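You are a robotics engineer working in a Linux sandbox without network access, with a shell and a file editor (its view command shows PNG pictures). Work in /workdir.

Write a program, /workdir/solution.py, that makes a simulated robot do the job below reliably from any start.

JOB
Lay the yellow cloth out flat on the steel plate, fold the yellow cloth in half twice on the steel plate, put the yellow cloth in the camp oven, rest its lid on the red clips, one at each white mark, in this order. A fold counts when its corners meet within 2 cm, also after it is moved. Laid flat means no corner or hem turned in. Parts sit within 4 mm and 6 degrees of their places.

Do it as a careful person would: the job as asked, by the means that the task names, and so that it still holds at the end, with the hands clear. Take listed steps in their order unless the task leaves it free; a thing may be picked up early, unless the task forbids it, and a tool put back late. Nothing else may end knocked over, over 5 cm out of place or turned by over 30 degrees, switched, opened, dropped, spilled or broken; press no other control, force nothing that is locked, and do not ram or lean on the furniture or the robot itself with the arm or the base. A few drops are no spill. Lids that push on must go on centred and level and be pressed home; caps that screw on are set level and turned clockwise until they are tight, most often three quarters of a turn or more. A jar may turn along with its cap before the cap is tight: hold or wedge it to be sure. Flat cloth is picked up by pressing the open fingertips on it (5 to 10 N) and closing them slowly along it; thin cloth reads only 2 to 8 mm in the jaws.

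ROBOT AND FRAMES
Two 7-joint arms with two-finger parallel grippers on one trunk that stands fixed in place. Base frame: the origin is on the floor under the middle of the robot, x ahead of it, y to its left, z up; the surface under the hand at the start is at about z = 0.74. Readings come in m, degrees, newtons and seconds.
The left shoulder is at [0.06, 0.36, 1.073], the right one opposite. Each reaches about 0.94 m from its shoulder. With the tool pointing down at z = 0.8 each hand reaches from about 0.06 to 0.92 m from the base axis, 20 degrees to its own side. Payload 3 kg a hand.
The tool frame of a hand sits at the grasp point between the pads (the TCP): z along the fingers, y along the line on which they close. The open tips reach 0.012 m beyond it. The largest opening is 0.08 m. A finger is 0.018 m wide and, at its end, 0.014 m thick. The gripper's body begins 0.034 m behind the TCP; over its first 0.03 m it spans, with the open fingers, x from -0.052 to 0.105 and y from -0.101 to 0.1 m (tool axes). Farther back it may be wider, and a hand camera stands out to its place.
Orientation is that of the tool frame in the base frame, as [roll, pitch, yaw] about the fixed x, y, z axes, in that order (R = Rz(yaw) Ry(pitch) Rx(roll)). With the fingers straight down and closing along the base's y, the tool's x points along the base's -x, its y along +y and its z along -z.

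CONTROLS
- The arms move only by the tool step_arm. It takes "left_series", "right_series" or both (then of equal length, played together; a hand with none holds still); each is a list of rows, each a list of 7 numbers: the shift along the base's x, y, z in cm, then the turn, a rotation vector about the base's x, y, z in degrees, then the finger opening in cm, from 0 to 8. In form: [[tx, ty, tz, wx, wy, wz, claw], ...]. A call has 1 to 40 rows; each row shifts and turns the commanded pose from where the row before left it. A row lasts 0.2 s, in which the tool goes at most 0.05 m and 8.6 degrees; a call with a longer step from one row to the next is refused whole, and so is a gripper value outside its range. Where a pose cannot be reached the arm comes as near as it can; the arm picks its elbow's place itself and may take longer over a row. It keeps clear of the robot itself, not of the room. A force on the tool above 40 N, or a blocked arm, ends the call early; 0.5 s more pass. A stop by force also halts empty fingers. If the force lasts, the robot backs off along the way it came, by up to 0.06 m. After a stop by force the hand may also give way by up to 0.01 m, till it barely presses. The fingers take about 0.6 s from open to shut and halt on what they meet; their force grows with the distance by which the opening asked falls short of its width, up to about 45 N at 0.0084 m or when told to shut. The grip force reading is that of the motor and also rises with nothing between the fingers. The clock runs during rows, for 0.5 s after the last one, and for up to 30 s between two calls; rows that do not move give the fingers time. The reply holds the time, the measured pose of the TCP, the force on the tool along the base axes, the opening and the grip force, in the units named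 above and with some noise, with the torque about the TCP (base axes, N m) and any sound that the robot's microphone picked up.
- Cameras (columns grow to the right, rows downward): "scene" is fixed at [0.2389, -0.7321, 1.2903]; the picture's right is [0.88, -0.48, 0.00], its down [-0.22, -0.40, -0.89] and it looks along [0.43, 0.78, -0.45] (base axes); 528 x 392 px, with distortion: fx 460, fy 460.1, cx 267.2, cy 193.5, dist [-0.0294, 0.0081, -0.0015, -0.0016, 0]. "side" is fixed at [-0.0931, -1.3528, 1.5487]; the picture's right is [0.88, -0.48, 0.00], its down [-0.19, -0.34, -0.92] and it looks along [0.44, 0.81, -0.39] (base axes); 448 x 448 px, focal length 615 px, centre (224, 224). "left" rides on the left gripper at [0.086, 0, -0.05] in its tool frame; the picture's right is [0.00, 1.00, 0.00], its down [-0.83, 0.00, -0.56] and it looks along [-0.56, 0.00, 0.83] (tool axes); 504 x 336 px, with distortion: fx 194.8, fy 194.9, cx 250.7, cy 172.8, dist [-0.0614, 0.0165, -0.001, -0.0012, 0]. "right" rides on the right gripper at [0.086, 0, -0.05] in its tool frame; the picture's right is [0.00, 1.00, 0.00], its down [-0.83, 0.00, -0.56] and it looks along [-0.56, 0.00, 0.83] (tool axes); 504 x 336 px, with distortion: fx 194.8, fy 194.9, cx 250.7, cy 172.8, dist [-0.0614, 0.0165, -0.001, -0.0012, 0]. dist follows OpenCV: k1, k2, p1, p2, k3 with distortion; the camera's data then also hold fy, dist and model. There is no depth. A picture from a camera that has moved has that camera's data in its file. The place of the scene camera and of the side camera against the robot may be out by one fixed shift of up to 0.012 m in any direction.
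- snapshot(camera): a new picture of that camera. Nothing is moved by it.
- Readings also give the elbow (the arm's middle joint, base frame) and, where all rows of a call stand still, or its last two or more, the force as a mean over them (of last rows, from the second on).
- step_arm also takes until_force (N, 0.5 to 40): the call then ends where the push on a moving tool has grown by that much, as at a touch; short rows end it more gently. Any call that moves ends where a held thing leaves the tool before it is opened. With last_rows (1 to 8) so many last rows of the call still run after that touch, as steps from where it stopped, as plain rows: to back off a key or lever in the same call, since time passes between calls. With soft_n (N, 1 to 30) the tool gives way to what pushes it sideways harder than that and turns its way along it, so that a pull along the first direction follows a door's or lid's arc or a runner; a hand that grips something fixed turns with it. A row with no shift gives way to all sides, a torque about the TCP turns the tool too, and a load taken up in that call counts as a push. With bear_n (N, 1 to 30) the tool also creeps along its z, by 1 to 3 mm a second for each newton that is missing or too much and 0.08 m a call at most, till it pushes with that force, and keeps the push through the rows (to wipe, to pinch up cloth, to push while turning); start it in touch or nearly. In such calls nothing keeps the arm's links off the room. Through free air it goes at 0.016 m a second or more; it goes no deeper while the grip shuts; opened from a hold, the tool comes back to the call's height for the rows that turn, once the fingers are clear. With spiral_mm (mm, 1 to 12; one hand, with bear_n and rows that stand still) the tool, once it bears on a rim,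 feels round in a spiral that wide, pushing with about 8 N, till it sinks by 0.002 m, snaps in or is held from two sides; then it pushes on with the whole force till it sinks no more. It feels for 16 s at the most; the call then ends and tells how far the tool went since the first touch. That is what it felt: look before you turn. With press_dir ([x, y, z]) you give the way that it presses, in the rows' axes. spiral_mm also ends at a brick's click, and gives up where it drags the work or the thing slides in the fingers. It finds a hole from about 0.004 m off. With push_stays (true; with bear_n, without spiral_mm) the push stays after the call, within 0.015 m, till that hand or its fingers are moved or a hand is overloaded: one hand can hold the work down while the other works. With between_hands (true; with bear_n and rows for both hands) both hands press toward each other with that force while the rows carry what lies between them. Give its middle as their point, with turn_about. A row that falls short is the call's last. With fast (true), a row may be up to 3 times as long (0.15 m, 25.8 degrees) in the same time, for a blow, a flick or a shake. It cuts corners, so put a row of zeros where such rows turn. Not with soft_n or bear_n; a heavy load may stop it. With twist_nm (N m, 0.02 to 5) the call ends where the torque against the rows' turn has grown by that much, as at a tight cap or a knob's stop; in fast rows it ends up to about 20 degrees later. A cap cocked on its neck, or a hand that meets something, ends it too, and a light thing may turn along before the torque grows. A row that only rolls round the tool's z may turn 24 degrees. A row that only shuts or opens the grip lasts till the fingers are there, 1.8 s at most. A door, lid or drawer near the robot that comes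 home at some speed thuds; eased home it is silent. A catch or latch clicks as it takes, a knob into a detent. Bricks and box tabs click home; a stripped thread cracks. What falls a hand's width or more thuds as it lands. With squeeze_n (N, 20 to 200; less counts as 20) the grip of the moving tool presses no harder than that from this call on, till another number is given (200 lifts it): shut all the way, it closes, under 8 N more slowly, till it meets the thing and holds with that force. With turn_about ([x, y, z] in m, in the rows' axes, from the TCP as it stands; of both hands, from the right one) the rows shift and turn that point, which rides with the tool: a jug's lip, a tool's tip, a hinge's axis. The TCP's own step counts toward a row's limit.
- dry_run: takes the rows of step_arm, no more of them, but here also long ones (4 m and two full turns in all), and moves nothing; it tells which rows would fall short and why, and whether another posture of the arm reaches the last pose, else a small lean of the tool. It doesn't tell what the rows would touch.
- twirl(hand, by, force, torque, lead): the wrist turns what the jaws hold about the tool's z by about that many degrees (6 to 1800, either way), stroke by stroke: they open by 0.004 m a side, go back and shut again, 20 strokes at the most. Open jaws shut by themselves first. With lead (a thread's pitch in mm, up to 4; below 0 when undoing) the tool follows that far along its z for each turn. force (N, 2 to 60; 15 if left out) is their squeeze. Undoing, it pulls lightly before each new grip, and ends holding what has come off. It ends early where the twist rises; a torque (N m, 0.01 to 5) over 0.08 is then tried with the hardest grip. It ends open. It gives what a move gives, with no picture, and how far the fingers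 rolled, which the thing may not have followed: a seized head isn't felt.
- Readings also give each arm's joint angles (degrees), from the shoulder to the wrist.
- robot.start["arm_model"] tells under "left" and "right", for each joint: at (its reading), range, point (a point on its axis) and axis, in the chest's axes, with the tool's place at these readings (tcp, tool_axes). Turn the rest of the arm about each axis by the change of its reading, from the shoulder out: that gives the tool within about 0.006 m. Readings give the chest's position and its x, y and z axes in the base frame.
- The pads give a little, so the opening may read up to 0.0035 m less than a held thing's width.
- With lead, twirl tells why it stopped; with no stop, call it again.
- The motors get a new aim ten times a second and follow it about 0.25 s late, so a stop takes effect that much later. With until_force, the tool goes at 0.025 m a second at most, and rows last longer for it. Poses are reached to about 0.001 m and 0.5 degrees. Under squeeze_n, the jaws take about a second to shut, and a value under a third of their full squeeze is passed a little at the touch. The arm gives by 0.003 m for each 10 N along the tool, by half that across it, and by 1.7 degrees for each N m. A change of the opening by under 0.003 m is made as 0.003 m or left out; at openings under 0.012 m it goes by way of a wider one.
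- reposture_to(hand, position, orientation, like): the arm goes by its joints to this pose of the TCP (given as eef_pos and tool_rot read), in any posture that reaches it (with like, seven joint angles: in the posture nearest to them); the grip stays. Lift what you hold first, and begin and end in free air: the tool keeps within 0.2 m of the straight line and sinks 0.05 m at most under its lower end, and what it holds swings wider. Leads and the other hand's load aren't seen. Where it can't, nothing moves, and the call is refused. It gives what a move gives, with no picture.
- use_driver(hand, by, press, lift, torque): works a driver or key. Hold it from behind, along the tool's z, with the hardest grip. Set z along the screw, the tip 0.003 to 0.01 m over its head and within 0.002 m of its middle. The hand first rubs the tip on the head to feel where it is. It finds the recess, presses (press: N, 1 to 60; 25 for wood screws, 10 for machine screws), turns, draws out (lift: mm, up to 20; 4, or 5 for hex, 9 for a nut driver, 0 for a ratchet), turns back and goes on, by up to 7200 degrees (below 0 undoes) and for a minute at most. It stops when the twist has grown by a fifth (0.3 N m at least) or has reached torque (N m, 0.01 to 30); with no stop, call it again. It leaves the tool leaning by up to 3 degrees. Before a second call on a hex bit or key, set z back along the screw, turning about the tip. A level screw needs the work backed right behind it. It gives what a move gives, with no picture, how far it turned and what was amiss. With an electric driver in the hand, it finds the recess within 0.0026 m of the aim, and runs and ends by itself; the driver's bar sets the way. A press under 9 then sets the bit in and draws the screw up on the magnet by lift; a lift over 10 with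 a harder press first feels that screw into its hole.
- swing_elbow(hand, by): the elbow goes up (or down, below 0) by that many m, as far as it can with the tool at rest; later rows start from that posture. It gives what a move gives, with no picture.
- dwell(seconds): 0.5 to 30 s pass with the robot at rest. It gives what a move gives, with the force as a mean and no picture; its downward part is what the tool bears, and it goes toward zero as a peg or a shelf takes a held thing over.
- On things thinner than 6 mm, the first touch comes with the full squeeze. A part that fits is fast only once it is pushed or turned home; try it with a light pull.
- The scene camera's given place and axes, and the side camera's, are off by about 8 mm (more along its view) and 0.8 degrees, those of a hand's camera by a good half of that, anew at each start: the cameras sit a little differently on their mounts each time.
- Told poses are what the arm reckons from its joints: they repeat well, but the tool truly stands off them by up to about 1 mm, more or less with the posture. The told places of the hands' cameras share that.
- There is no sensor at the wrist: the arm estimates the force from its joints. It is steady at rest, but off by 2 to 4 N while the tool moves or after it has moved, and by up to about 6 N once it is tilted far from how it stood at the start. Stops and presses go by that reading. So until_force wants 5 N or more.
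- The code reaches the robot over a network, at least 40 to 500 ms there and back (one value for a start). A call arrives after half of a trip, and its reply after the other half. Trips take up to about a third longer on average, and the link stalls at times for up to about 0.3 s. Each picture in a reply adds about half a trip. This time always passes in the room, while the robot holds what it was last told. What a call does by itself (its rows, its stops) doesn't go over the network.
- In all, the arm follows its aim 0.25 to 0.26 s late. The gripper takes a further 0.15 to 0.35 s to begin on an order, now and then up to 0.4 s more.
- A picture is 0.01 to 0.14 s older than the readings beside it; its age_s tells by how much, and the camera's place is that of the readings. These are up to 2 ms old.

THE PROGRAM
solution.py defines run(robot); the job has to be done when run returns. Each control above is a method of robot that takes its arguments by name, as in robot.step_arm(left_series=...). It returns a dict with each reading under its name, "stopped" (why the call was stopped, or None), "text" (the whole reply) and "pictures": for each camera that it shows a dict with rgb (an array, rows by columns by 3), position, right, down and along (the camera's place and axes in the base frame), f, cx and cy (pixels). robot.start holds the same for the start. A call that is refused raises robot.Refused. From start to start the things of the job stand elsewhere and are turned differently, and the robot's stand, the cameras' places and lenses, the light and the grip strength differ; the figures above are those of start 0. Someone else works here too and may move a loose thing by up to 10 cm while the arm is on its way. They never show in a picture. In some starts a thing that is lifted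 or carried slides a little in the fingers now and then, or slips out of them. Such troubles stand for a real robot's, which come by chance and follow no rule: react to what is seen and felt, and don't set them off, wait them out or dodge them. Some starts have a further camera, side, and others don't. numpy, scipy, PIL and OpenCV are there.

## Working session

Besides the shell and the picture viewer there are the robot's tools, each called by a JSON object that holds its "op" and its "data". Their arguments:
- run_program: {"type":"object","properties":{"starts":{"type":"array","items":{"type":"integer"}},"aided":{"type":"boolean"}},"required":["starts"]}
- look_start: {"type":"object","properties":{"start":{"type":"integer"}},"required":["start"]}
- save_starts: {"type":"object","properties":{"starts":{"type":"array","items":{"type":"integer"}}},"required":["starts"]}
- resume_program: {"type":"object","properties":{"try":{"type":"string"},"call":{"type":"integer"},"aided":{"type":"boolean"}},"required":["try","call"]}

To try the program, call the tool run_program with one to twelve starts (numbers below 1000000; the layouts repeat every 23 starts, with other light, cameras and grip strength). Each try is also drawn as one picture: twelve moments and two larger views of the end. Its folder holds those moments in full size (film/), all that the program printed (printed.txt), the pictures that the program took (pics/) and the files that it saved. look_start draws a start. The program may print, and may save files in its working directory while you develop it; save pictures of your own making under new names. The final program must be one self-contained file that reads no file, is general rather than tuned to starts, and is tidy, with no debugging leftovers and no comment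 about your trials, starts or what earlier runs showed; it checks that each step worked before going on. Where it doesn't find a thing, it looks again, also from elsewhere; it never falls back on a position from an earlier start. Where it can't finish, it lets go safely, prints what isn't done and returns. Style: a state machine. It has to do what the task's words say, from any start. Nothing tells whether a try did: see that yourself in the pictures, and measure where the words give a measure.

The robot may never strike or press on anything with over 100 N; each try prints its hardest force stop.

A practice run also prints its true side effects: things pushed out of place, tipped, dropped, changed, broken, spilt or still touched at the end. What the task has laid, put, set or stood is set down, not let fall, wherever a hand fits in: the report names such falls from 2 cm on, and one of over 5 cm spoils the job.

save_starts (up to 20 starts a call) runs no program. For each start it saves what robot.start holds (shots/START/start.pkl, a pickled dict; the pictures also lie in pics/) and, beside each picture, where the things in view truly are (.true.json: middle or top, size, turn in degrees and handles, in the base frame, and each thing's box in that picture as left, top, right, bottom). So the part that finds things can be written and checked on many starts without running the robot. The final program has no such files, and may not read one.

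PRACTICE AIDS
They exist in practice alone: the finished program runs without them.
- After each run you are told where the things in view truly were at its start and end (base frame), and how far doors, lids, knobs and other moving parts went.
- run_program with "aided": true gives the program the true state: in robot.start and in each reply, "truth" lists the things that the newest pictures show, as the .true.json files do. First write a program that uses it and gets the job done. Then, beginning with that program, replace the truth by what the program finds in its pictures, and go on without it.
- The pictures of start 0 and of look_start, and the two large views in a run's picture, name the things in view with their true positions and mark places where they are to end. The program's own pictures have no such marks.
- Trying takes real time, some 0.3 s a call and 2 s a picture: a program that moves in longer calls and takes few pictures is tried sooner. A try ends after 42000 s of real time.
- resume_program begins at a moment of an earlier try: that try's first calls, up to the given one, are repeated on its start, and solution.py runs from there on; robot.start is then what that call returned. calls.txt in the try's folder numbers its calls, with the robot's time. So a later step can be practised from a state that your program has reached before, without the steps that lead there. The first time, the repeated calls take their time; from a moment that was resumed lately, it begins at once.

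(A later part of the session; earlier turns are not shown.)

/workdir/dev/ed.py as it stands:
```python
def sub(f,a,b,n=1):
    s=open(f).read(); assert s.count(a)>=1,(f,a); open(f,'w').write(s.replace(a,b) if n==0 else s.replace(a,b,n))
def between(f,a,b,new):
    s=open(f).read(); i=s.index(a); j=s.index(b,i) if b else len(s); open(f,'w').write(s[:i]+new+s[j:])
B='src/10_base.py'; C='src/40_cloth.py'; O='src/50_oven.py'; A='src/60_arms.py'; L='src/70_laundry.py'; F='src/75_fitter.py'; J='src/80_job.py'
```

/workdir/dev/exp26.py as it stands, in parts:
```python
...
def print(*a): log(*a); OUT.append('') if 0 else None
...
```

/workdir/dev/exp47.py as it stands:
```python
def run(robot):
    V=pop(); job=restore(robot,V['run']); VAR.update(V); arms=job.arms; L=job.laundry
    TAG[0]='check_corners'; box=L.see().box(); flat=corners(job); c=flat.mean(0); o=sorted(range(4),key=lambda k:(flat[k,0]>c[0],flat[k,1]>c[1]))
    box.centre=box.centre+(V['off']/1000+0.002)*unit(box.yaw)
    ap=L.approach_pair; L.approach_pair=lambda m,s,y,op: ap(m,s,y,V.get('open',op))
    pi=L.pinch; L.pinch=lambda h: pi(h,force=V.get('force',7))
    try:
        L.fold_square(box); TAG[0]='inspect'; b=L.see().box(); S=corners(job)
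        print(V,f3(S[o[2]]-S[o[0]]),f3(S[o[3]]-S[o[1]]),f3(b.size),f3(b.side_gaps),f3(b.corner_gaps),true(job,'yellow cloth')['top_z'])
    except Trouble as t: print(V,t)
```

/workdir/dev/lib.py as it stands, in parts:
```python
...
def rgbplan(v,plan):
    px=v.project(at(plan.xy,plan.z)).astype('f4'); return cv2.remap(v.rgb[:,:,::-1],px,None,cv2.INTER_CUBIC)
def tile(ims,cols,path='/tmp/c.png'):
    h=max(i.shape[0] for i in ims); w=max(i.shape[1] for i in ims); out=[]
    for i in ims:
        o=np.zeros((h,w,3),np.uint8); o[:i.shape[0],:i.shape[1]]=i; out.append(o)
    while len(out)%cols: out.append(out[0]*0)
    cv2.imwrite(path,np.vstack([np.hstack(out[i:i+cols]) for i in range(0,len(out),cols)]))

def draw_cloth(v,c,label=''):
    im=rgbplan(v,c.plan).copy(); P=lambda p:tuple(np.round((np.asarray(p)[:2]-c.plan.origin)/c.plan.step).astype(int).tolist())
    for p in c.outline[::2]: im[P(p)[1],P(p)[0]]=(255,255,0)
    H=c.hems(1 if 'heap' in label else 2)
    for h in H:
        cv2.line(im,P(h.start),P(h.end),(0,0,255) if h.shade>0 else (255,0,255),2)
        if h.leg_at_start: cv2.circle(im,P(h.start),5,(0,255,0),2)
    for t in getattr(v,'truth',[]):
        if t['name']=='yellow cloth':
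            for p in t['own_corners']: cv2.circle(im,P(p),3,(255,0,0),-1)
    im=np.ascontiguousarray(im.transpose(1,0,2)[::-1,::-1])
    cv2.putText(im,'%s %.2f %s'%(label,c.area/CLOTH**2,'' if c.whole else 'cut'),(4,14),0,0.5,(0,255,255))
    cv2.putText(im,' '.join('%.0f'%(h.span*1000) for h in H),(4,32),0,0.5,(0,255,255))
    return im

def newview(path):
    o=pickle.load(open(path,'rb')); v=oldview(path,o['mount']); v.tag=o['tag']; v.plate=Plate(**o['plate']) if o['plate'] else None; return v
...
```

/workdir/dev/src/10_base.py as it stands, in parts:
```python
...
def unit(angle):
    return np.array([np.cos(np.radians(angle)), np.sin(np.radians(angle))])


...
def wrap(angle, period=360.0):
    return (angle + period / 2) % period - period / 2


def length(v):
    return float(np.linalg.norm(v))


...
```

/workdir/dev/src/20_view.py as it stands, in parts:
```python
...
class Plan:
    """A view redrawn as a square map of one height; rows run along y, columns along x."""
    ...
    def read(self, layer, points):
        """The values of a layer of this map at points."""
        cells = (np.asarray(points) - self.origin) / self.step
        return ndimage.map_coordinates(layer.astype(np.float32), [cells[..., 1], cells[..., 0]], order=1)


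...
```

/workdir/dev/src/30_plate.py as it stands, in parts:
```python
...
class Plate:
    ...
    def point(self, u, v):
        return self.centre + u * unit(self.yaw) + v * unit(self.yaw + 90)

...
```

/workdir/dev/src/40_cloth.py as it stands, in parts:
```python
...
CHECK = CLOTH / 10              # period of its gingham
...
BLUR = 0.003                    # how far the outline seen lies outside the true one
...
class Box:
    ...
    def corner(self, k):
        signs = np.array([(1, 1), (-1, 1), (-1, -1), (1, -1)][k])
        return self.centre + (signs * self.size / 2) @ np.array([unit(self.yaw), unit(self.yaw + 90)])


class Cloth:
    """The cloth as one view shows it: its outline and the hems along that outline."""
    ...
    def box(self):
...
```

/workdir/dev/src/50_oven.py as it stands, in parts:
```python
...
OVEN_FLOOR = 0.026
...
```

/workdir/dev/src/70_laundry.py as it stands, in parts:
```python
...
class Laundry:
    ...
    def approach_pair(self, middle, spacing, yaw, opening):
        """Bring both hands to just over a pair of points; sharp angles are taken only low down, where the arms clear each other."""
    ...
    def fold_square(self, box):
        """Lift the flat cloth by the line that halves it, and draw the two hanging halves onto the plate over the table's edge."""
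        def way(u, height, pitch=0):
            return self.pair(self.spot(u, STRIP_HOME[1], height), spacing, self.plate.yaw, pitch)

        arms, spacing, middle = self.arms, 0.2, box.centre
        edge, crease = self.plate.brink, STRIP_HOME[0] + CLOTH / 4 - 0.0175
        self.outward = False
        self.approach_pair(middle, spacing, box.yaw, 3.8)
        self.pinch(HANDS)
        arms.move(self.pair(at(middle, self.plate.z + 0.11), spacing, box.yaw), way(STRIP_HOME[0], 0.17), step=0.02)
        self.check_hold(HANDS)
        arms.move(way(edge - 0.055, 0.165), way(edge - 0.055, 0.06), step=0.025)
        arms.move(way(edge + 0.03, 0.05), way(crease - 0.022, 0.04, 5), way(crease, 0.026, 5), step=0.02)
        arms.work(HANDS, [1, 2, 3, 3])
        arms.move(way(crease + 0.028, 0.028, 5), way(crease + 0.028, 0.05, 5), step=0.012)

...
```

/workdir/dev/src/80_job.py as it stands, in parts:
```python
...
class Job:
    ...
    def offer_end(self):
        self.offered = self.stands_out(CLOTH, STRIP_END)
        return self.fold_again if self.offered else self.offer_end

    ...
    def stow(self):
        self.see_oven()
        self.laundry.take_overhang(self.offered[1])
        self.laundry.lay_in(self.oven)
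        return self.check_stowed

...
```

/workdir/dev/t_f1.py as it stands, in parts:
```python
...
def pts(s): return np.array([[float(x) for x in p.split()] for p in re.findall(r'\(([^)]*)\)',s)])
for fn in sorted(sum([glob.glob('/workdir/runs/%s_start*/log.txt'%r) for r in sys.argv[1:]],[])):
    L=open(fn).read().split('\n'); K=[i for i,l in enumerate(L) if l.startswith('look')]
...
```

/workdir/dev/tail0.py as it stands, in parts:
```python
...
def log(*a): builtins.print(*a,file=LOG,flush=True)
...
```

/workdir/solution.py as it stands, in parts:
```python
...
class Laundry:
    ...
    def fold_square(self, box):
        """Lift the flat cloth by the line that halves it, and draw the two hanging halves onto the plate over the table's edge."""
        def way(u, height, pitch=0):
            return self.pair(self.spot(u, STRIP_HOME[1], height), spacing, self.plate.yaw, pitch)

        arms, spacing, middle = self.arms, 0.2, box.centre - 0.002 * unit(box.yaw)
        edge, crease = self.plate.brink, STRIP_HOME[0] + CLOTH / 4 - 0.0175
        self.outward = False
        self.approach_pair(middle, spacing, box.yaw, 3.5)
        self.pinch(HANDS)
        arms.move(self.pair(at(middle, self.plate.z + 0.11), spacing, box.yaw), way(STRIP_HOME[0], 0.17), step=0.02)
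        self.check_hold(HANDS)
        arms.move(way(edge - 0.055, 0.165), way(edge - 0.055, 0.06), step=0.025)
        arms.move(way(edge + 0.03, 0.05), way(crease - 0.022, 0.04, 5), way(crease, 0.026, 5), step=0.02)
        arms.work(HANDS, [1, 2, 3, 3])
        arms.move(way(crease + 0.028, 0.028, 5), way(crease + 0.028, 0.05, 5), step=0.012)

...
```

```bash
cd /workdir/dev; python3 - <<'E'
from ed import *
sub(L,"arms, spacing, middle = self.arms, 0.2, box.centre - 0.002 * unit(box.yaw)","arms, spacing, middle = self.arms, 0.2, box.centre")
sub(L,"self.approach_pair(middle, spacing, box.yaw, 3.5)","self.approach_pair(middle, spacing, box.yaw, 3.8)")
E
python3 t_f1.py 134 144 146 14[7-9] 15? 16[0-3] > /tmp/f1.txt; cat > t_ph.py <<'E'
from lib import *
import re
def f(v): return '('+' '.join('%3.0f'%x for x in v)+')'
rows=[]
for l in open('/tmp/f1.txt'):
    r,s,n=l.split()[:3]; g=[np.array(x.split(),float) for x in re.findall(r'\(([^)]*)\)',l)]; d=np.r_[g[3],g[4]]; gap=max(length(d[:2]),length(d[3:5]))
    v=newview('/workdir/runs/%s_start%s/v%03d.pkl'%(r,s,int(n))); c=Cloth(v,v.plate.point(-0.02,0.04),0.28,v.plate); b=c.box()
    out,along=((c.outline-b.centre)@unit(b.yaw+90*j) for j in (0,1))
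    ph=[];ed=[]
    for t in np.linspace(-0.109,0.109,5):
        e=np.median(out[(out>0)&(np.abs(along-t)<CHECK/2)]); ed.append(e-b.size[0]/2-BLUR)
        depths=0.016+np.arange(54)*CHECK/27; ts=t+(np.arange(27)-13)*CHECK/27
        P=b.centre+ts[:,None,None]*unit(b.yaw+90)+(e-depths)[None,:,None]*unit(b.yaw)
        w=(c.plan.read(c.warm,P)*np.exp(-2j*np.pi*(depths/CHECK-0.25))).mean(); ph.append(-np.angle(w)*CHECK/2/np.pi)
    ph=np.array(ph); m=np.angle(np.exp(4j*np.pi*ph/CHECK).mean())*CHECK/4/np.pi
    sh=round((ph[2]-m)/(CHECK/2)); ph=wrap(ph-sh*CHECK/2-m,CHECK)+m
    rows.append((gap,'%s %s %3s gap %2.0f'%(r,s,n,gap)+f(d[[0,1,3,4]])+' ph'+f(1000*ph)+' sh%d'%(sh%2)+' edge'+f(1000*np.array(ed))+f(1000*b.size)+f(1000*b.side_gaps)+f(1000*b.corner_gaps)))
for g,t in sorted(rows): print(t)
E
python3 t_ph.py
```

```text
146 320  70 gap  3(  2   2   0   2) ph(  4   3   2   4   4) sh0 edge(  1  -2  -3  -1   1)(139 277)(  3   2   3   3)(  0   2   2   0)
148 321   2 gap  3(  3   1   2   1) ph(  3   3   0   3   3) sh1 edge( -0  -0  -3   0   3)(137 276)(  3   1   3   2)(  0   1   0   0)
134 204  25 gap  4(  4   0   1   2) ph(  2   3   1   2   2) sh1 edge( -1  -0  -3  -1   1)(137 276)(  4   3   4   2)(  0   0   2   0)
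134 203  21 gap  4(  1   1   4  -2) ph(  4   4   4   4   3) sh0 edge(  0   0  -0  -0  -0)(139 278)(  1   3  17   2)(  0   6  15   0)
134 208  32 gap  4(  2  -1   4  -2) ph( -1   4   5   5   5) sh0 edge( -4  -0  -0   0   0)(138 278)(  7   2   5   1)(  0   1   2   2)
146 316  25 gap  4( -1   3   4  -2) ph(  3   4   2   2   1) sh1 edge(  0   1  -1  -1  -1)(137 278)(  2   2   4   4)(  0   0   1   0)
153 321   2 gap  4(  4   1   4   2) ph(  3   3   2   3   3) sh1 edge( -0  -0  -2  -0   1)(137 276)(  2   2   2   1)(  0   1   0   0)
161 307   2 gap  4(  4   1   4   2) ph(  3   3   1   3   2) sh1 edge( -0  -0  -3  -1  -0)(137 275)(  3   2   4   2)(  2   1   1   0)
134 205  20 gap  5(  5   1  -2   0) ph(  3   4   2   3   2) sh1 edge(  0  -0  -2  -1   1)(136 275)(  4   3   4   2)(  0   2   0   0)
144 306  29 gap  5(  1  -5   4  -3) ph(  3   4   4   3   3) sh0 edge( -0   0  -0  -1  -1)(137 278)(  2   2   2   1)(  0   2   5   0)
144 310  24 gap  5(  5   2   2   3) ph(  3   4   3   4   3) sh0 edge( -1  -0  -1  -0  -0)(137 276)(  2   2  13   2)(  0   9  15   0)
146 322  30 gap  5(  2  -5   2  -4) ph( -1   4   5   5   4) sh0 edge( -3  -0  -0  -0   0)(139 277)(  7   3   5   3)(  0   3   4   4)
152 321   2 gap  5(  5   2   5   0) ph(  3   3   1   3   2) sh1 edge( -0  -1  -3  -0   2)(137 276)(  4   1   3   2)(  0   1   1   0)
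144 314  20 gap  6(  5   3   2   1) ph(  2   2  -0   1   2) sh1 edge(  1  -1  -4  -2   1)(136 276)(  5   2   2   2)(  0   0   0   0)
154 321   2 gap  6(  5   3   4   1) ph(  3   3   1   2   2) sh1 edge(  0  -0  -3  -1   1)(137 276)(  3   1   2   2)(  0   1   0   0)
146 326  29 gap  6(  6   0  -1   1) ph(  3   3   1   1   2) sh1 edge(  2  -0  -3  -2  -0)(138 277)(  4   3   4   2)(  0   1   0   0)
155 317   2 gap  6(  6   0   5   0) ph(  3   4   3   4   5) sh1 edge( -2  -1  -2  -0   1)(139 277)(  4   2  10   1)(  0   7   9   0)
134 206  20 gap  6(  6   1   2   0) ph(  2   3   0   3   2) sh1 edge(  0  -0  -3  -0   0)(137 277)(  3   3   4   2)(  0   0   1   0)
149 321   2 gap  6(  4   3   6   1) ph(  3   3   1   3   3) sh1 edge( -1  -1  -2   0   3)(137 276)(  3   2   3   2)(  0   0   1   0)
146 318  22 gap  6(  6   2   3   1) ph(  3   4   2   2   1) sh1 edge( -0   0  -2  -1  -1)(137 277)(  3   3   3   2)(  1   1   0   0)
146 325  26 gap  6(  6   2   2   5) ph(  2   3   3   3   3) sh0 edge( -0  -0  -1  -1   0)(136 277)(  1   1   3   3)(  0   2   2   0)
144 309  23 gap  6(  4  -5   2   0) ph(  2   3   1   3   3) sh1 edge( -2   0  -2   1   2)(137 276)(  3   2   5   3)(  0   1   3   0)
146 324  25 gap  7(  7   0   4   0) ph(  2   2   2   4   2) sh0 edge( -1  -1  -1   1   0)(137 278)(  2   1   2   2)(  0   0   2   0)
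144 313  21 gap  7(  5   4   7   1) ph(  2   4   1   4   3) sh1 edge( -0   0  -3  -0   1)(139 278)(  4   2   4   3)(  0   1   5   0)
134 202  20 gap  7(  3   2   4   6) ph(  2   4   0   2   4) sh1 edge( -1  -1  -3  -1   2)(137 276)(  5   2   3   2)(  0   0   0   0)
134 211  36 gap  7(  6   4   4   2) ph(  3   4   4   4   3) sh0 edge(  0   0  -0  -0  -0)(138 277)(  1   1   3   3)(  0   0   2   0)
146 319  25 gap  7(  6   4   3  -2) ph(  4   4   4   5   3) sh0 edge(  0  -1  -1  -0  -0)(140 279)(  1   2   3   3)(  0   0   2   0)
162 307   2 gap  7(  4   0   6   4) ph(  2   3   2   3   3) sh1 edge( -0  -0  -1  -1   1)(136 276)(  2   2   4   1)(  1   0   1   0)
144 304  20 gap  7(  6   3   7   2) ph(  4   5   1   3   4) sh1 edge(  0   0  -3  -1   1)(139 278)(  3   3   2   2)(  0   1   6   0)
144 311  26 gap  7(  7   2   4   1) ph(  3   3   4   4   2) sh0 edge(  0  -0   0  -0  -1)(138 278)(  1   2   3   3)(  0   1   8   0)
144 312  21 gap  7(  7   2   4   1) ph(  3   4   2   3   2) sh1 edge(  0   0  -2  -1  -0)(139 278)(  3   3   2   2)(  0   1   3   0)
146 327  42 gap  8(  2   6   3   7) ph(  3   3   1   3   2) sh1 edge(  2  -1  -2  -0   0)(137 278)(  3   2   3   2)(  0   1   0   0)
134 200  26 gap  8(  5   6   4   4) ph(  4   3   3   3   3) sh0 edge(  1  -0  -0   0   0)(138 277)(  1   2   2   3)(  0   3   4   0)
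158 305   2 gap  8(  7   2   6   5) ph(  4   4   3   4   4) sh1 edge(  1  -0  -1  -0   1)(139 278)(  3   1   3   2)(  3   3   5   0)
144 315  22 gap  8(  4  -2   8   1) ph( -1   4   4   3   3) sh0 edge( -3   1   1  -0  -0)(136 277)(  6   2   3   2)(  0   2   0   1)
134 201  33 gap  8(  0  -3   8  -2) ph(  3   4   4   4   4) sh0 edge( -1  -0  -0  -0   0)(137 278)(  1   3   2   2)(  0   2   3   0)
146 323  25 gap  9(  8   3   2   4) ph(  2   2   3   3   1) sh0 edge( -0  -0   0  -0  -0)(137 277)(  1   1   5   2)(  0   3   2   0)
156 317   2 gap  9(  9   0   6   0) ph(  3   4   3   5   5) sh1 edge( -1  -1  -2   1   1)(139 278)(  3   2  10   2)(  0   4   7   0)
159 305   2 gap  9(  9   1   7   5) ph(  5   4   3   4   4) sh1 edge(  1   0  -1  -0  -0)(139 279)(  2   2   2   2)(  1   6   9   0)
134 209  28 gap  9(  9   2   1   2) ph(  4   3   3   4   3) sh0 edge(  0  -1  -1  -0  -1)(138 277)(  1   2  11   3)(  0   4   9   0)
150 321   2 gap  9(  1   5   8   5) ph(  2   3   2   3  -2) sh1 edge( -0  -0  -1   1  -2)(136 278)(  3   5   3   2)(  6   1   0   2)
144 305  52 gap  9(  9   3   6   4) ph(  4   6   4   5   3) sh1 edge( -1   0  -0   0  -0)(139 277)(  2   4   3   2)(  2   1   7   0)
144 308  36 gap 10(  7  -7   1  -4) ph(  3   3   4   4   4) sh0 edge(  0  -0  -0  -0   1)(136 277)(  2   2   2   2)(  0   0   2   0)
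134 207  23 gap 10( 10   0   4  -2) ph(  2   4   2   2   1) sh1 edge( -0   1  -2  -1  -0)(137 277)(  3   2   2   1)(  0   0   2   0)
144 305 102 gap 10( 10   1  -4   7) ph(  3   4   4   5   3) sh0 edge( -0  -1  -1   0   0)(138 277)(  2   2   3   3)(  2   3   3   0)
134 210  26 gap 10( 10   2   6   2) ph(  2   2   2   3   2) sh0 edge(  0  -1  -1   0  -0)(136 277)(  1   1   2   2)(  0   1   1   0)
151 321   2 gap 11(-11   1  -7   5) ph(  6   5   5   6  10) sh0 edge(  1  -1  -1  -0   2)(136 276)(  3   1   3   2)(  0   3   1   0)
146 322  92 gap 13(  2   5   7  11) ph(  3   4   3   3   1) sh0 edge(  0  -1  -1  -1  -1)(138 278)(  3   4   5   3)(  0   4   1   0)
146 321  20 gap 13( 12   6  11   6) ph( -2   3   2   3   2) sh1 edge( -6   0  -1  -0   2)(136 278)(  7   3   6   3)(  0   3   3   6)
144 307  20 gap 18( 18   2   1   3) ph(  1   3   2   3   4) sh1 edge( -6  -1  -1   0   1)(136 274)(  8   2   6   3)(  0   0   3   7)
146 317  89 gap 18( 12 -14   0  -7) ph(  0   3   3   5   5) sh1 edge( -4  -1  -1   1   1)(138 279)(  5   2   7   2)(  0   3   5   0)
144 305  28 gap 22( -2   9  17  14) ph(  4   4   4   3   3) sh1 edge(  1   0  -1  -2  -1)(139 281)(  3   3   2   2)(  0   4   5   0)
163 307   2 gap 24(-20  14   2  15) ph(  3   4   6  10  15) sh0 edge(  3  -0  -2  -2   1)(136 282)(  5   3   4   4)(  4   5   9   0)
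157 317   2 gap 25(-20  14  18  17) ph(  4   5   8  12  16) sh0 edge(  2  -0  -1  -1   1)(136 281)(  5   3   4   4)(  0   6  11   0)
146 317  21 gap 26(-19  18  12  17) ph( -9  -3  -4  -2   3) sh1 edge( -2   1  -1  -1   3)(134 283)(  5   3   4   2)(  0   5  12   2)
146 320  48 gap 27(-20  15  -6  26) ph( 16  -6  -4  -0   3) sh1 edge(  1  -2  -2  -1   1)(137 283)(  3   3   4   7)(  0   2  14   5)
147 321   2 gap 29(-23  18  14  25) ph(-11  -2  -2   1   1) sh1 edge( -1  -0  -1   1  -1)(136 287)(  3   8   4   9)(  4  11  14   8)
160 305   2 gap 31(-24  20  13  22) ph(  8 -16 -11  -7  -4) sh1 edge(  7  -1  -0   0   0)(133 281)( 11   3   5  14)(  2   8  14   6)
144 312  51 gap 31( -4  31   8   4) ph(  1   5   5   4  -1) sh0 edge( -3   0   0  -1  -6)(137 277)(  7   5   3   5)(  5   2   0   8)
```

```bash
cd /workdir/dev; cat > t_show2.py <<'E'
from lib import *
ims=[]
for a in sys.argv[3:]:
    run,s,n=a.split('_'); v=newview('/workdir/runs/%s_start%s/v%03d.pkl'%(run,s,int(n)))
    t=[t for t in v.truth if t['name']=='yellow cloth'][0]; T=np.array(t['own_corners']); c=np.array(t['centre'][:2])
    R=float(sys.argv[2]); z=v.plate.z+0.001 if c[1]>-0.1 else v.plate.z+OVEN_FLOOR+0.004
    C=Cloth(v,c,0.2,v.plate,z-0.001)
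    plan=Plan(v,c,R,z,2*R/480); im=rgbplan(v,plan).copy(); P=lambda p:tuple(np.round((np.asarray(p)[:2]-plan.origin)/plan.step).astype(int).tolist())
    for p in C.outline: cv2.circle(im,P(p),0,(255,255,0),-1)
    for k,p in enumerate(T):
        q=v.place[:2]+(p[:2]-v.place[:2])*(v.place[2]-z)/(v.place[2]-p[2]); cv2.circle(im,P(q),2,[(255,0,0),(0,0,255),(0,160,0),(255,0,255)][np.argsort(np.argsort(T[:,2]))[k]],-1)
    im=np.ascontiguousarray(im.transpose(1,0,2)[::-1,::-1]); cv2.putText(im,a+' '+v.tag,(4,14),0,0.5,(0,255,255)); ims.append(im)
tile(ims,int(sys.argv[1]))
E
python3 t_show2.py 3 0.16 134_203_21 144_310_24 155_317_2 146_317_89 144_307_20 144_305_28; cat src/20_view.py | sed -n 1,119p
```

```text
# ---------------------------------------------------------------- pictures

GREEN, WARM, LIGHT = range(3)


class View:
    """A hand camera's picture, as log colours against those of the table top.

    The channels are GREEN (green over red and blue), WARM (red over blue) and LIGHT. Pixels
    that show the hand itself are NaN. Where little of the table shows, its colour is the one given.
    """

    def __init__(self, picture, tcp, axes, opening, mount, table=None):
        self.told_place = np.array(picture['position'], float)
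        self.told_axes = np.array([picture['right'], picture['down'], picture['along']], float).T
        self.focal = np.array([picture['f'], picture.get('fy', picture['f'])], float)
        self.centre = np.array([picture['cx'], picture['cy']], float)
        self.dist = np.array(picture.get('dist', np.zeros(5)), float)
        self.remount(mount)
        r, g, b = np.moveaxis(np.log(picture['rgb'].astype(np.float32) + 4), 2, 0)
        self.colours = np.dstack([g - (r + b) / 2, r - b, (r + g + b) / 3])
        self.colours[self._hand_mask(tcp, axes, opening)] = np.nan
        self.table = self._table_colour(table)
        self.colours -= self.table

    def remount(self, mount):
        """Correct the told camera pose by a shift and a turn in the camera's own axes."""
        self.place = self.told_place + self.told_axes @ mount[:3]
        self.axes = self.told_axes @ Rotation.from_rotvec(mount[3:], degrees=True).as_matrix()

    def _hand_mask(self, tcp, axes, opening):
        mask = np.zeros(self.colours.shape[:2], np.uint8)
        for side in (-1, 1):
            span = side * (opening / 2 + np.array([-0.004, 0.021]))
            finger = box_corners((-0.013, 0.013), span, (-0.036, TIP + 0.003))
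            cv2.fillConvexPoly(mask, cv2.convexHull(self.project(tcp + finger @ axes.T).astype(np.int32)), 1)
        mask[int(self.project(tcp + axes @ [0.036, 0, -0.027])[1]):] = 1
        return mask > 0

    def _table_colour(self, last):
        smooth = cv2.blur(self.colours, (5, 5)).reshape(-1, 3)
        green = smooth[(smooth[:, GREEN] > 0.07) & (np.abs(smooth[:, WARM]) < 0.22) & (smooth[:, LIGHT] > 3.6)]
        if len(green) < 6000 and last is not None:
            return last
        if len(green) < 1500:
            raise Trouble('the table top is not in the picture')
        rough = np.median(green, axis=0)
        return np.median(green[np.abs(green[:, WARM] - rough[WARM]) < 0.05], axis=0)

    def project(self, points):
        q = (np.asarray(points, float) - self.place) @ self.axes
        depth = np.maximum(q[..., 2], 1e-3)
        x, y = q[..., 0] / depth, q[..., 1] / depth
        r2 = np.minimum(x * x + y * y, 4.0)
        k1, k2, p1, p2, k3 = self.dist
        gain = 1 + r2 * (k1 + r2 * (k2 + r2 * k3))
        flat = np.stack([x * gain + 2 * p1 * x * y + p2 * (r2 + 2 * x * x),
                         y * gain + 2 * p2 * x * y + p1 * (r2 + 2 * y * y)], -1)
        return np.clip(flat * self.focal + self.centre, -3000, 3000)

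    def rays(self, pixels):
        """Lines of sight in the camera's own axes."""
        flat = (np.asarray(pixels, float).reshape(-1, 1, 2) - self.centre) / self.focal
        stop = (cv2.TERM_CRITERIA_COUNT, 30, 0)
        return at(cv2.undistortPointsIter(flat, np.eye(3), self.dist, None, None, stop)[:, 0], 1.0)

    def drop(self, rays, z):
        """Where lines of sight meet the height z."""
        ways = rays @ self.axes.T
        return (self.place + ways * ((z - self.place[2]) / ways[:, 2])[:, None])[:, :2]

    def sample(self, points):
        """The colours seen at points in space."""
        pixels = self.project(points).astype(np.float32)
        grid = pixels.reshape(-1, pixels.shape[-2], 2)
        seen = cv2.remap(self.colours, grid, None, cv2.INTER_LINEAR, borderValue=(np.nan,) * 3)
        return seen.reshape(pixels.shape[:-1] + (3,))


class Plan:
    """A view redrawn as a square map of one height; rows run along y, columns along x."""

    def __init__(self, view, centre, reach, z, step):
        self.step, self.z = step, z
        self.origin = np.asarray(centre, float)[:2] - reach
        ticks = np.arange(int(2 * reach / step) + 1)
        self.xy = self.points(np.dstack(np.meshgrid(ticks, ticks)))
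        self.colours = view.sample(at(self.xy, z))

    def points(self, cells):
        return self.origin + self.step * np.asarray(cells, float)

    def read(self, layer, points):
        """The values of a layer of this map at points."""
        cells = (np.asarray(points) - self.origin) / self.step
        return ndimage.map_coordinates(layer.astype(np.float32), [cells[..., 1], cells[..., 0]], order=1)


def find_step(view, points, normals, z, reach, level):
    """Trace an edge: near each point, where level(colours) passes from below 0 to above 0 along the normal.

    Returns the places found and which of the points they belong to.
    """
    offsets = np.arange(-reach - 0.004, reach + 0.0041, 0.0005)
    levels = level(view.sample(at(points[:, None] + normals[..., None, :] * offsets[:, None], z)))
    levels = np.clip(levels, -1, 1)
    span = 8
    sums = np.cumsum(np.nan_to_num(levels), 1) / span
    after, before = sums[:, 2 * span:] - sums[:, span:-span], sums[:, span:-span] - sums[:, :-2 * span]
    best = np.argmax(after - before, 1)
    rows = np.arange(len(points))
    window = levels[rows[:, None], best[:, None] + np.arange(1, 2 * span + 1)]
    good = (window[:, :3].mean(1) < -0.5) & (window[:, -3:].mean(1) > 0.5) & np.isfinite(window).all(1)
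    low, high = window[:, :3].mean(1, keepdims=True), window[:, -3:].mean(1, keepdims=True)
    share = ((window - low) / np.maximum(high - low, 1e-3)).mean(1)
    shift = offsets[best] + 0.00025 + 0.008 * (1 - share)
    return (points + normals * shift[:, None])[good], good
```

View /tmp/c.png

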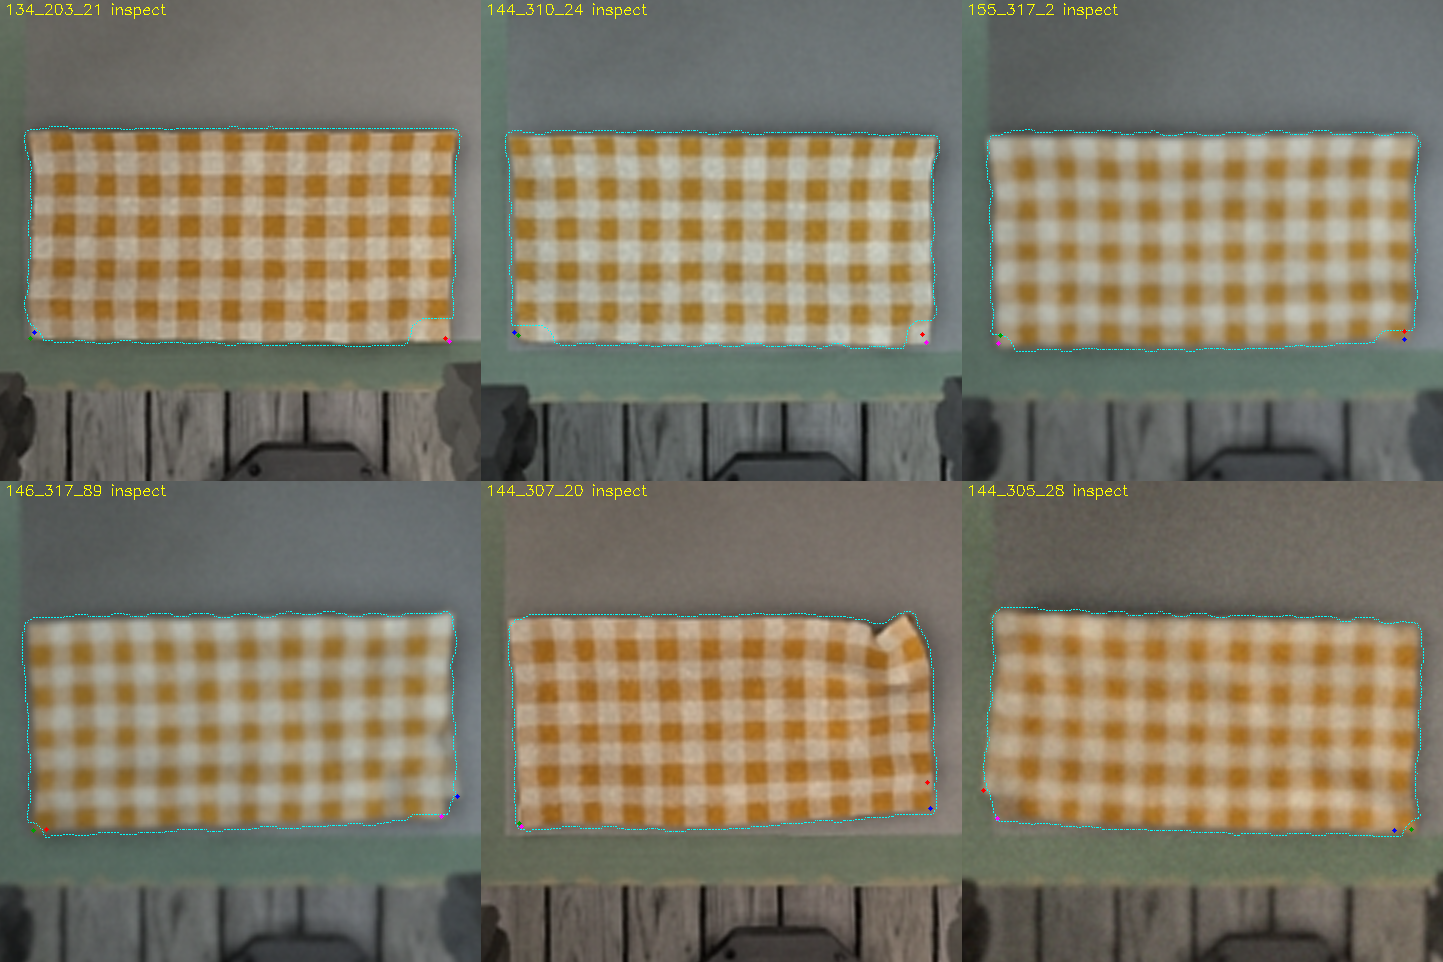

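```bash
cd /workdir/dev; cat > t_ov.py <<'E'
from lib import *
import re
def f(v): return '('+' '.join('%3.0f'%x for x in v)+')'
def pts(s): return np.array([[float(x) for x in p.split()] for p in re.findall(r'\(([^)]*)\)',s)])
A=[]
for fn in sorted(sum([glob.glob('/workdir/runs/%s_start*/log.txt'%r) for r in sys.argv[1:]],[])):
    L=[l for l in open(fn) if l.startswith('look') and '(' in l]; tags=[l.split()[2] for l in L]
    if 'check_stowed' not in tags or 'check_corners' not in tags: continue
    last=lambda t:len(tags)-1-tags[::-1].index(t)
    flat=pts(L[last('check_corners')]); c=flat.mean(0); o=sorted(range(4),key=lambda k:(flat[k,0]>c[0],flat[k,1]>c[1]))
    out=[]; txt=''
    for i,z in ((last('fold_again')+1,0),(last('check_stowed'),OVEN_FLOOR+0.003)):
        v=newview(fn[:-7]+'v%03d.pkl'%int(L[i].split()[1])); t=[t for t in v.truth if t['name']=='yellow cloth'][0]; T=np.array(t['own_corners'])[o]
        C=Cloth(v,np.array(t['centre'][:2]),0.16,v.plate,v.plate.z+z); b=C.box()
        k=np.argmin([length(b.corner(k)-T[:,:2].mean(0)) for k in range(4)]); yaw=b.yaw+90*(k-1)
        side=1 if np.argmin(T[:,2])!=0 else -1
        if side<0: yaw-=90; T=T[[1,0,3,2]]
        Q=1000*(T[:,:2]-b.corner(k))@np.array([unit(yaw),-side*unit(yaw+90)]).T
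        out.append(Q[[1,3,2,0]]); D=np.linalg.norm(T[:,None]-T[None],axis=2).max()*1000
        txt+=''.join(f(q) for q in out[-1])+' %2.0f '%D+f(1000*b.size)+' s%.0f c%.0f | '%(1000*b.side_gaps.max(),1000*b.corner_gaps[k])
    A.append(np.array(out)); print(fn[14:17],fn[23:26],side,txt)
A=np.array(A); A-=A[:,:,:1]; print(np.median(A,0).reshape(2,-1)); print(np.round(np.std(A,0),1).reshape(2,-1))
E
python3 t_ov.py 134 144 146
```

```text
134 200 1 (  7  -0)(  1   3)( -0   8)( -1   2) 13 (140 141) s3 c2 | ( -1   8)( -5   8)( -1  10)(  2   3) 11 (139 137) s3 c1 | 
134 201 1 (  5  -0)(  2   8)(  3   5)(  7   5) 16 (138 142) s3 c3 | (  0   5)( -3  11)(  3   6)( 14   2) 22 (139 132) s3 c5 | 
134 202 1 (  5  -1)( -0   2)(  3   4)(  2   2)  6 (139 140) s4 c0 | ( 64  73)( -3   5)(  3   5)(  6  -1) 96 (139 135) s3 c2 | 
134 203 1 (  2  -0)(  2   4)(  1   2)(  2   1)  9 (137 140) s3 c0 | ( -2   8)( -2  11)(  1   5)(  5   1) 14 (139 133) s3 c0 | 
134 204 1 (  8  -1)(  3   3)(  2   7)(  1   4) 10 (141 141) s3 c1 | ( -2   2)( -3   3)( -2   5)(  0  -0)  6 (139 136) s3 c0 | 
134 205 1 (  4  -0)(  3  -0)(  2   7)(  2   2)  8 (139 141) s3 c0 | (  2   3)( -1   7)(  0   8)(  6   2) 10 (138 135) s2 c1 | 
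134 206 1 (  9  -2)(  5   2)(  2   8)(  1   3) 12 (141 141) s2 c1 | (  2   3)( -2   4)( -1   9)(  2   1)  8 (139 136) s3 c0 | 
134 207 1 (  5  -1)(  5   2)(  0  12)(  1   4) 14 (140 141) s2 c1 | ( -1   4)(  0   2)( -1   9)(  3   0) 10 (139 136) s2 c0 | 
134 208 1 (  6  -0)(  2   4)(  0   7)(  2   5)  9 (141 140) s3 c2 | (  2   4)( -1   6)(  2   3)(  8  -0) 12 (139 136) s2 c1 | 
134 209 1 (  9  -0)(  3   6)(  1   8)(  1   1) 12 (139 141) s2 c2 | ( -1   7)( -4   9)( -0   6)(  1  -1) 12 (139 137) s3 c1 | 
134 210 1 (  9  -3)(  3   2)(  2  11)(  0   4) 16 (139 143) s2 c1 | (  2   5)( -2   4)(  4   8)(  6   1)  9 (139 137) s2 c2 | 
134 211 1 (  8   0)(  1   6)(  1   9)( -1   3) 12 (140 142) s2 c2 | (  1   9)( -3  10)(  0   9)(  2   3)  9 (140 137) s3 c2 | 
144 304 1 ( 10  -0)(  6   5)(  3   9)(  2   4) 12 (143 141) s2 c1 | (  3   1)(  2   4)(  2   5)(  4   0)  5 (139 137) s4 c0 | 
144 305 1 (  5   0)(  1   4)(  3   9)(  2   1) 14 (142 142) s2 c1 | (  0   3)( -1   7)(  3   8)(  6   1) 11 (139 136) s2 c2 | 
144 306 1 (  3  -1)(  1   4)(  1   3)(  4   5) 17 (137 139) s4 c1 | (  1   3)(  1   4)(  3   3)(  9   4) 18 (139 135) s3 c2 | 
144 307 1 (  5  -1)( -1   3)(  3  22)(  4   2) 23 (139 139) s3 c1 | (  3   0)( -2   3)(  8  18)( 13   1) 19 (138 139) s3 c3 | 
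144 308 1 (  3  -0)(  7   2)( -0   5)(  6   0) 10 (138 140) s3 c0 | ( -1   5)(  1   7)( -1   9)( 11  -0) 17 (139 136) s3 c2 | 
144 309 1 (  1   5)(  1   3)(  1   6)( 10  -1) 13 (138 140) s2 c2 | ( -1   7)( -1   6)(  0   6)( 10  -1) 14 (140 136) s3 c4 | 
144 310 1 (  6  -0)( -0   2)(  3   2)(  4  -0)  7 (141 140) s2 c1 | (  4   4)( -1   7)(  1   4)(  6  -1) 10 (139 138) s3 c2 | 
144 311 1 (  6  -1)(  2   2)( -0   8)(  1   3) 12 (139 140) s2 c2 | (  2   0)(  1   2)(  1   4)(  4  -0)  6 (139 136) s2 c0 | 
144 313 1 ( 10   1)(  4   9)(  1   8)(  1   3) 12 (142 141) s3 c0 | (  5   4)(  1  11)(  0   7)(  2   1) 11 (140 139) s3 c0 | 
144 314 1 (  4  -1)( -0   3)(  5   4)(  3  -0)  6 (138 140) s3 c0 | (  0   5)( -2   8)(  4   8)(  6   2) 10 (140 136) s3 c3 | 
144 315 1 (  6  -1)(  2   6)(  0   5)(  0   6) 18 (137 140) s4 c2 | (  2   3)( -1   9)( -1   5)(  2   6) 18 (139 136) s4 c0 | 
146 316 1 (  4   3)( -0  12)(  3   4)(  3   4) 10 (142 141) s1 c3 | (  1   6)( -0   9)(  5   2)(  9   1) 14 (140 138) s3 c5 | 
146 317 1 ( -1   2)(  2   2)(  6  15)( 14   5) 29 (136 141) s3 c2 | ( -3   4)(  0   4)( -0  16)( 16   4) 26 (140 139) s8 c4 | 
146 318 1 (  3   1)( -1   5)(  2   8)(  2   2)  8 (140 141) s2 c0 | (  1  -1)( -1   1)(  4   4)(  8  -3) 11 (138 136) s3 c2 | 
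146 319 1 (  6   4)(  2   8)(  1   9)(  0   4)  8 (142 143) s2 c2 | ( -1   6)( -2  10)( -1   6)(  2   1) 10 (140 137) s3 c1 | 
146 320 1 (  4   3)( -3   7)(  1   6)(  1   3) 10 (141 140) s2 c0 | (  1   3)( -4   5)(  1   1)(  4   0) 12 (139 138) s2 c3 | 
146 321 1 (  2   3)( 12   7)( 19  -1)( -1  11) 23 (140 141) s3 c2 | ( 11  -2)( -4  19)(  8  12)( 11   1) 25 (139 143) s5 c7 | 
146 322 1 (  9   0)( -0   7)(  2   4)(  1   1) 17 (141 140) s4 c0 | (  4   5)( -4  11)(  1   3)(  4  -0) 16 (140 137) s3 c2 | 
146 323 1 (  7   3)( -0   8)(  1   9)( -0   2)  9 (140 141) s3 c3 | ( -1   5)( -4  10)( -1   8)(  2   1) 12 (140 138) s2 c2 | 
146 324 1 (  4   2)(  1   5)(  1   9)(  0   3)  9 (139 140) s2 c1 | (  1   4)( -0   6)(  1   8)(  4   1)  9 (140 138) s2 c2 | 
146 325 1 (  7   2)( -1   8)(  6   6)(  5   1) 10 (140 140) s4 c4 | (  3   5)( -0   9)(  8   4)( 11  -1) 15 (140 139) s3 c4 | 
146 326 1 (  0   3)( -1   4)(  3   7)(  4   1)  6 (138 142) s3 c1 | (  0   5)(  0   5)(  8   9)( 14   0) 16 (139 138) s3 c4 | 
146 327 1 ( 10  -0)(  3   7)(  2   5)( -0   3) 13 (141 140) s3 c0 | (  7   2)(  2   9)(  2   5)(  4   1) 11 (139 139) s4 c0 | 
[[ 0.          0.         -4.00101701  4.03393127 -3.09421905  6.07537038
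  -2.99961455  1.98140956]
 [ 0.          0.         -3.03808807  2.38162277  0.          2.82411305
   3.16703355 -3.1575146 ]]
[[ 0.   0.   3.7  2.3  4.8  4.5  5.2  2.8]
 [ 0.   0.  11.2 12.4 10.6 12.6 11.5 12. ]]
```

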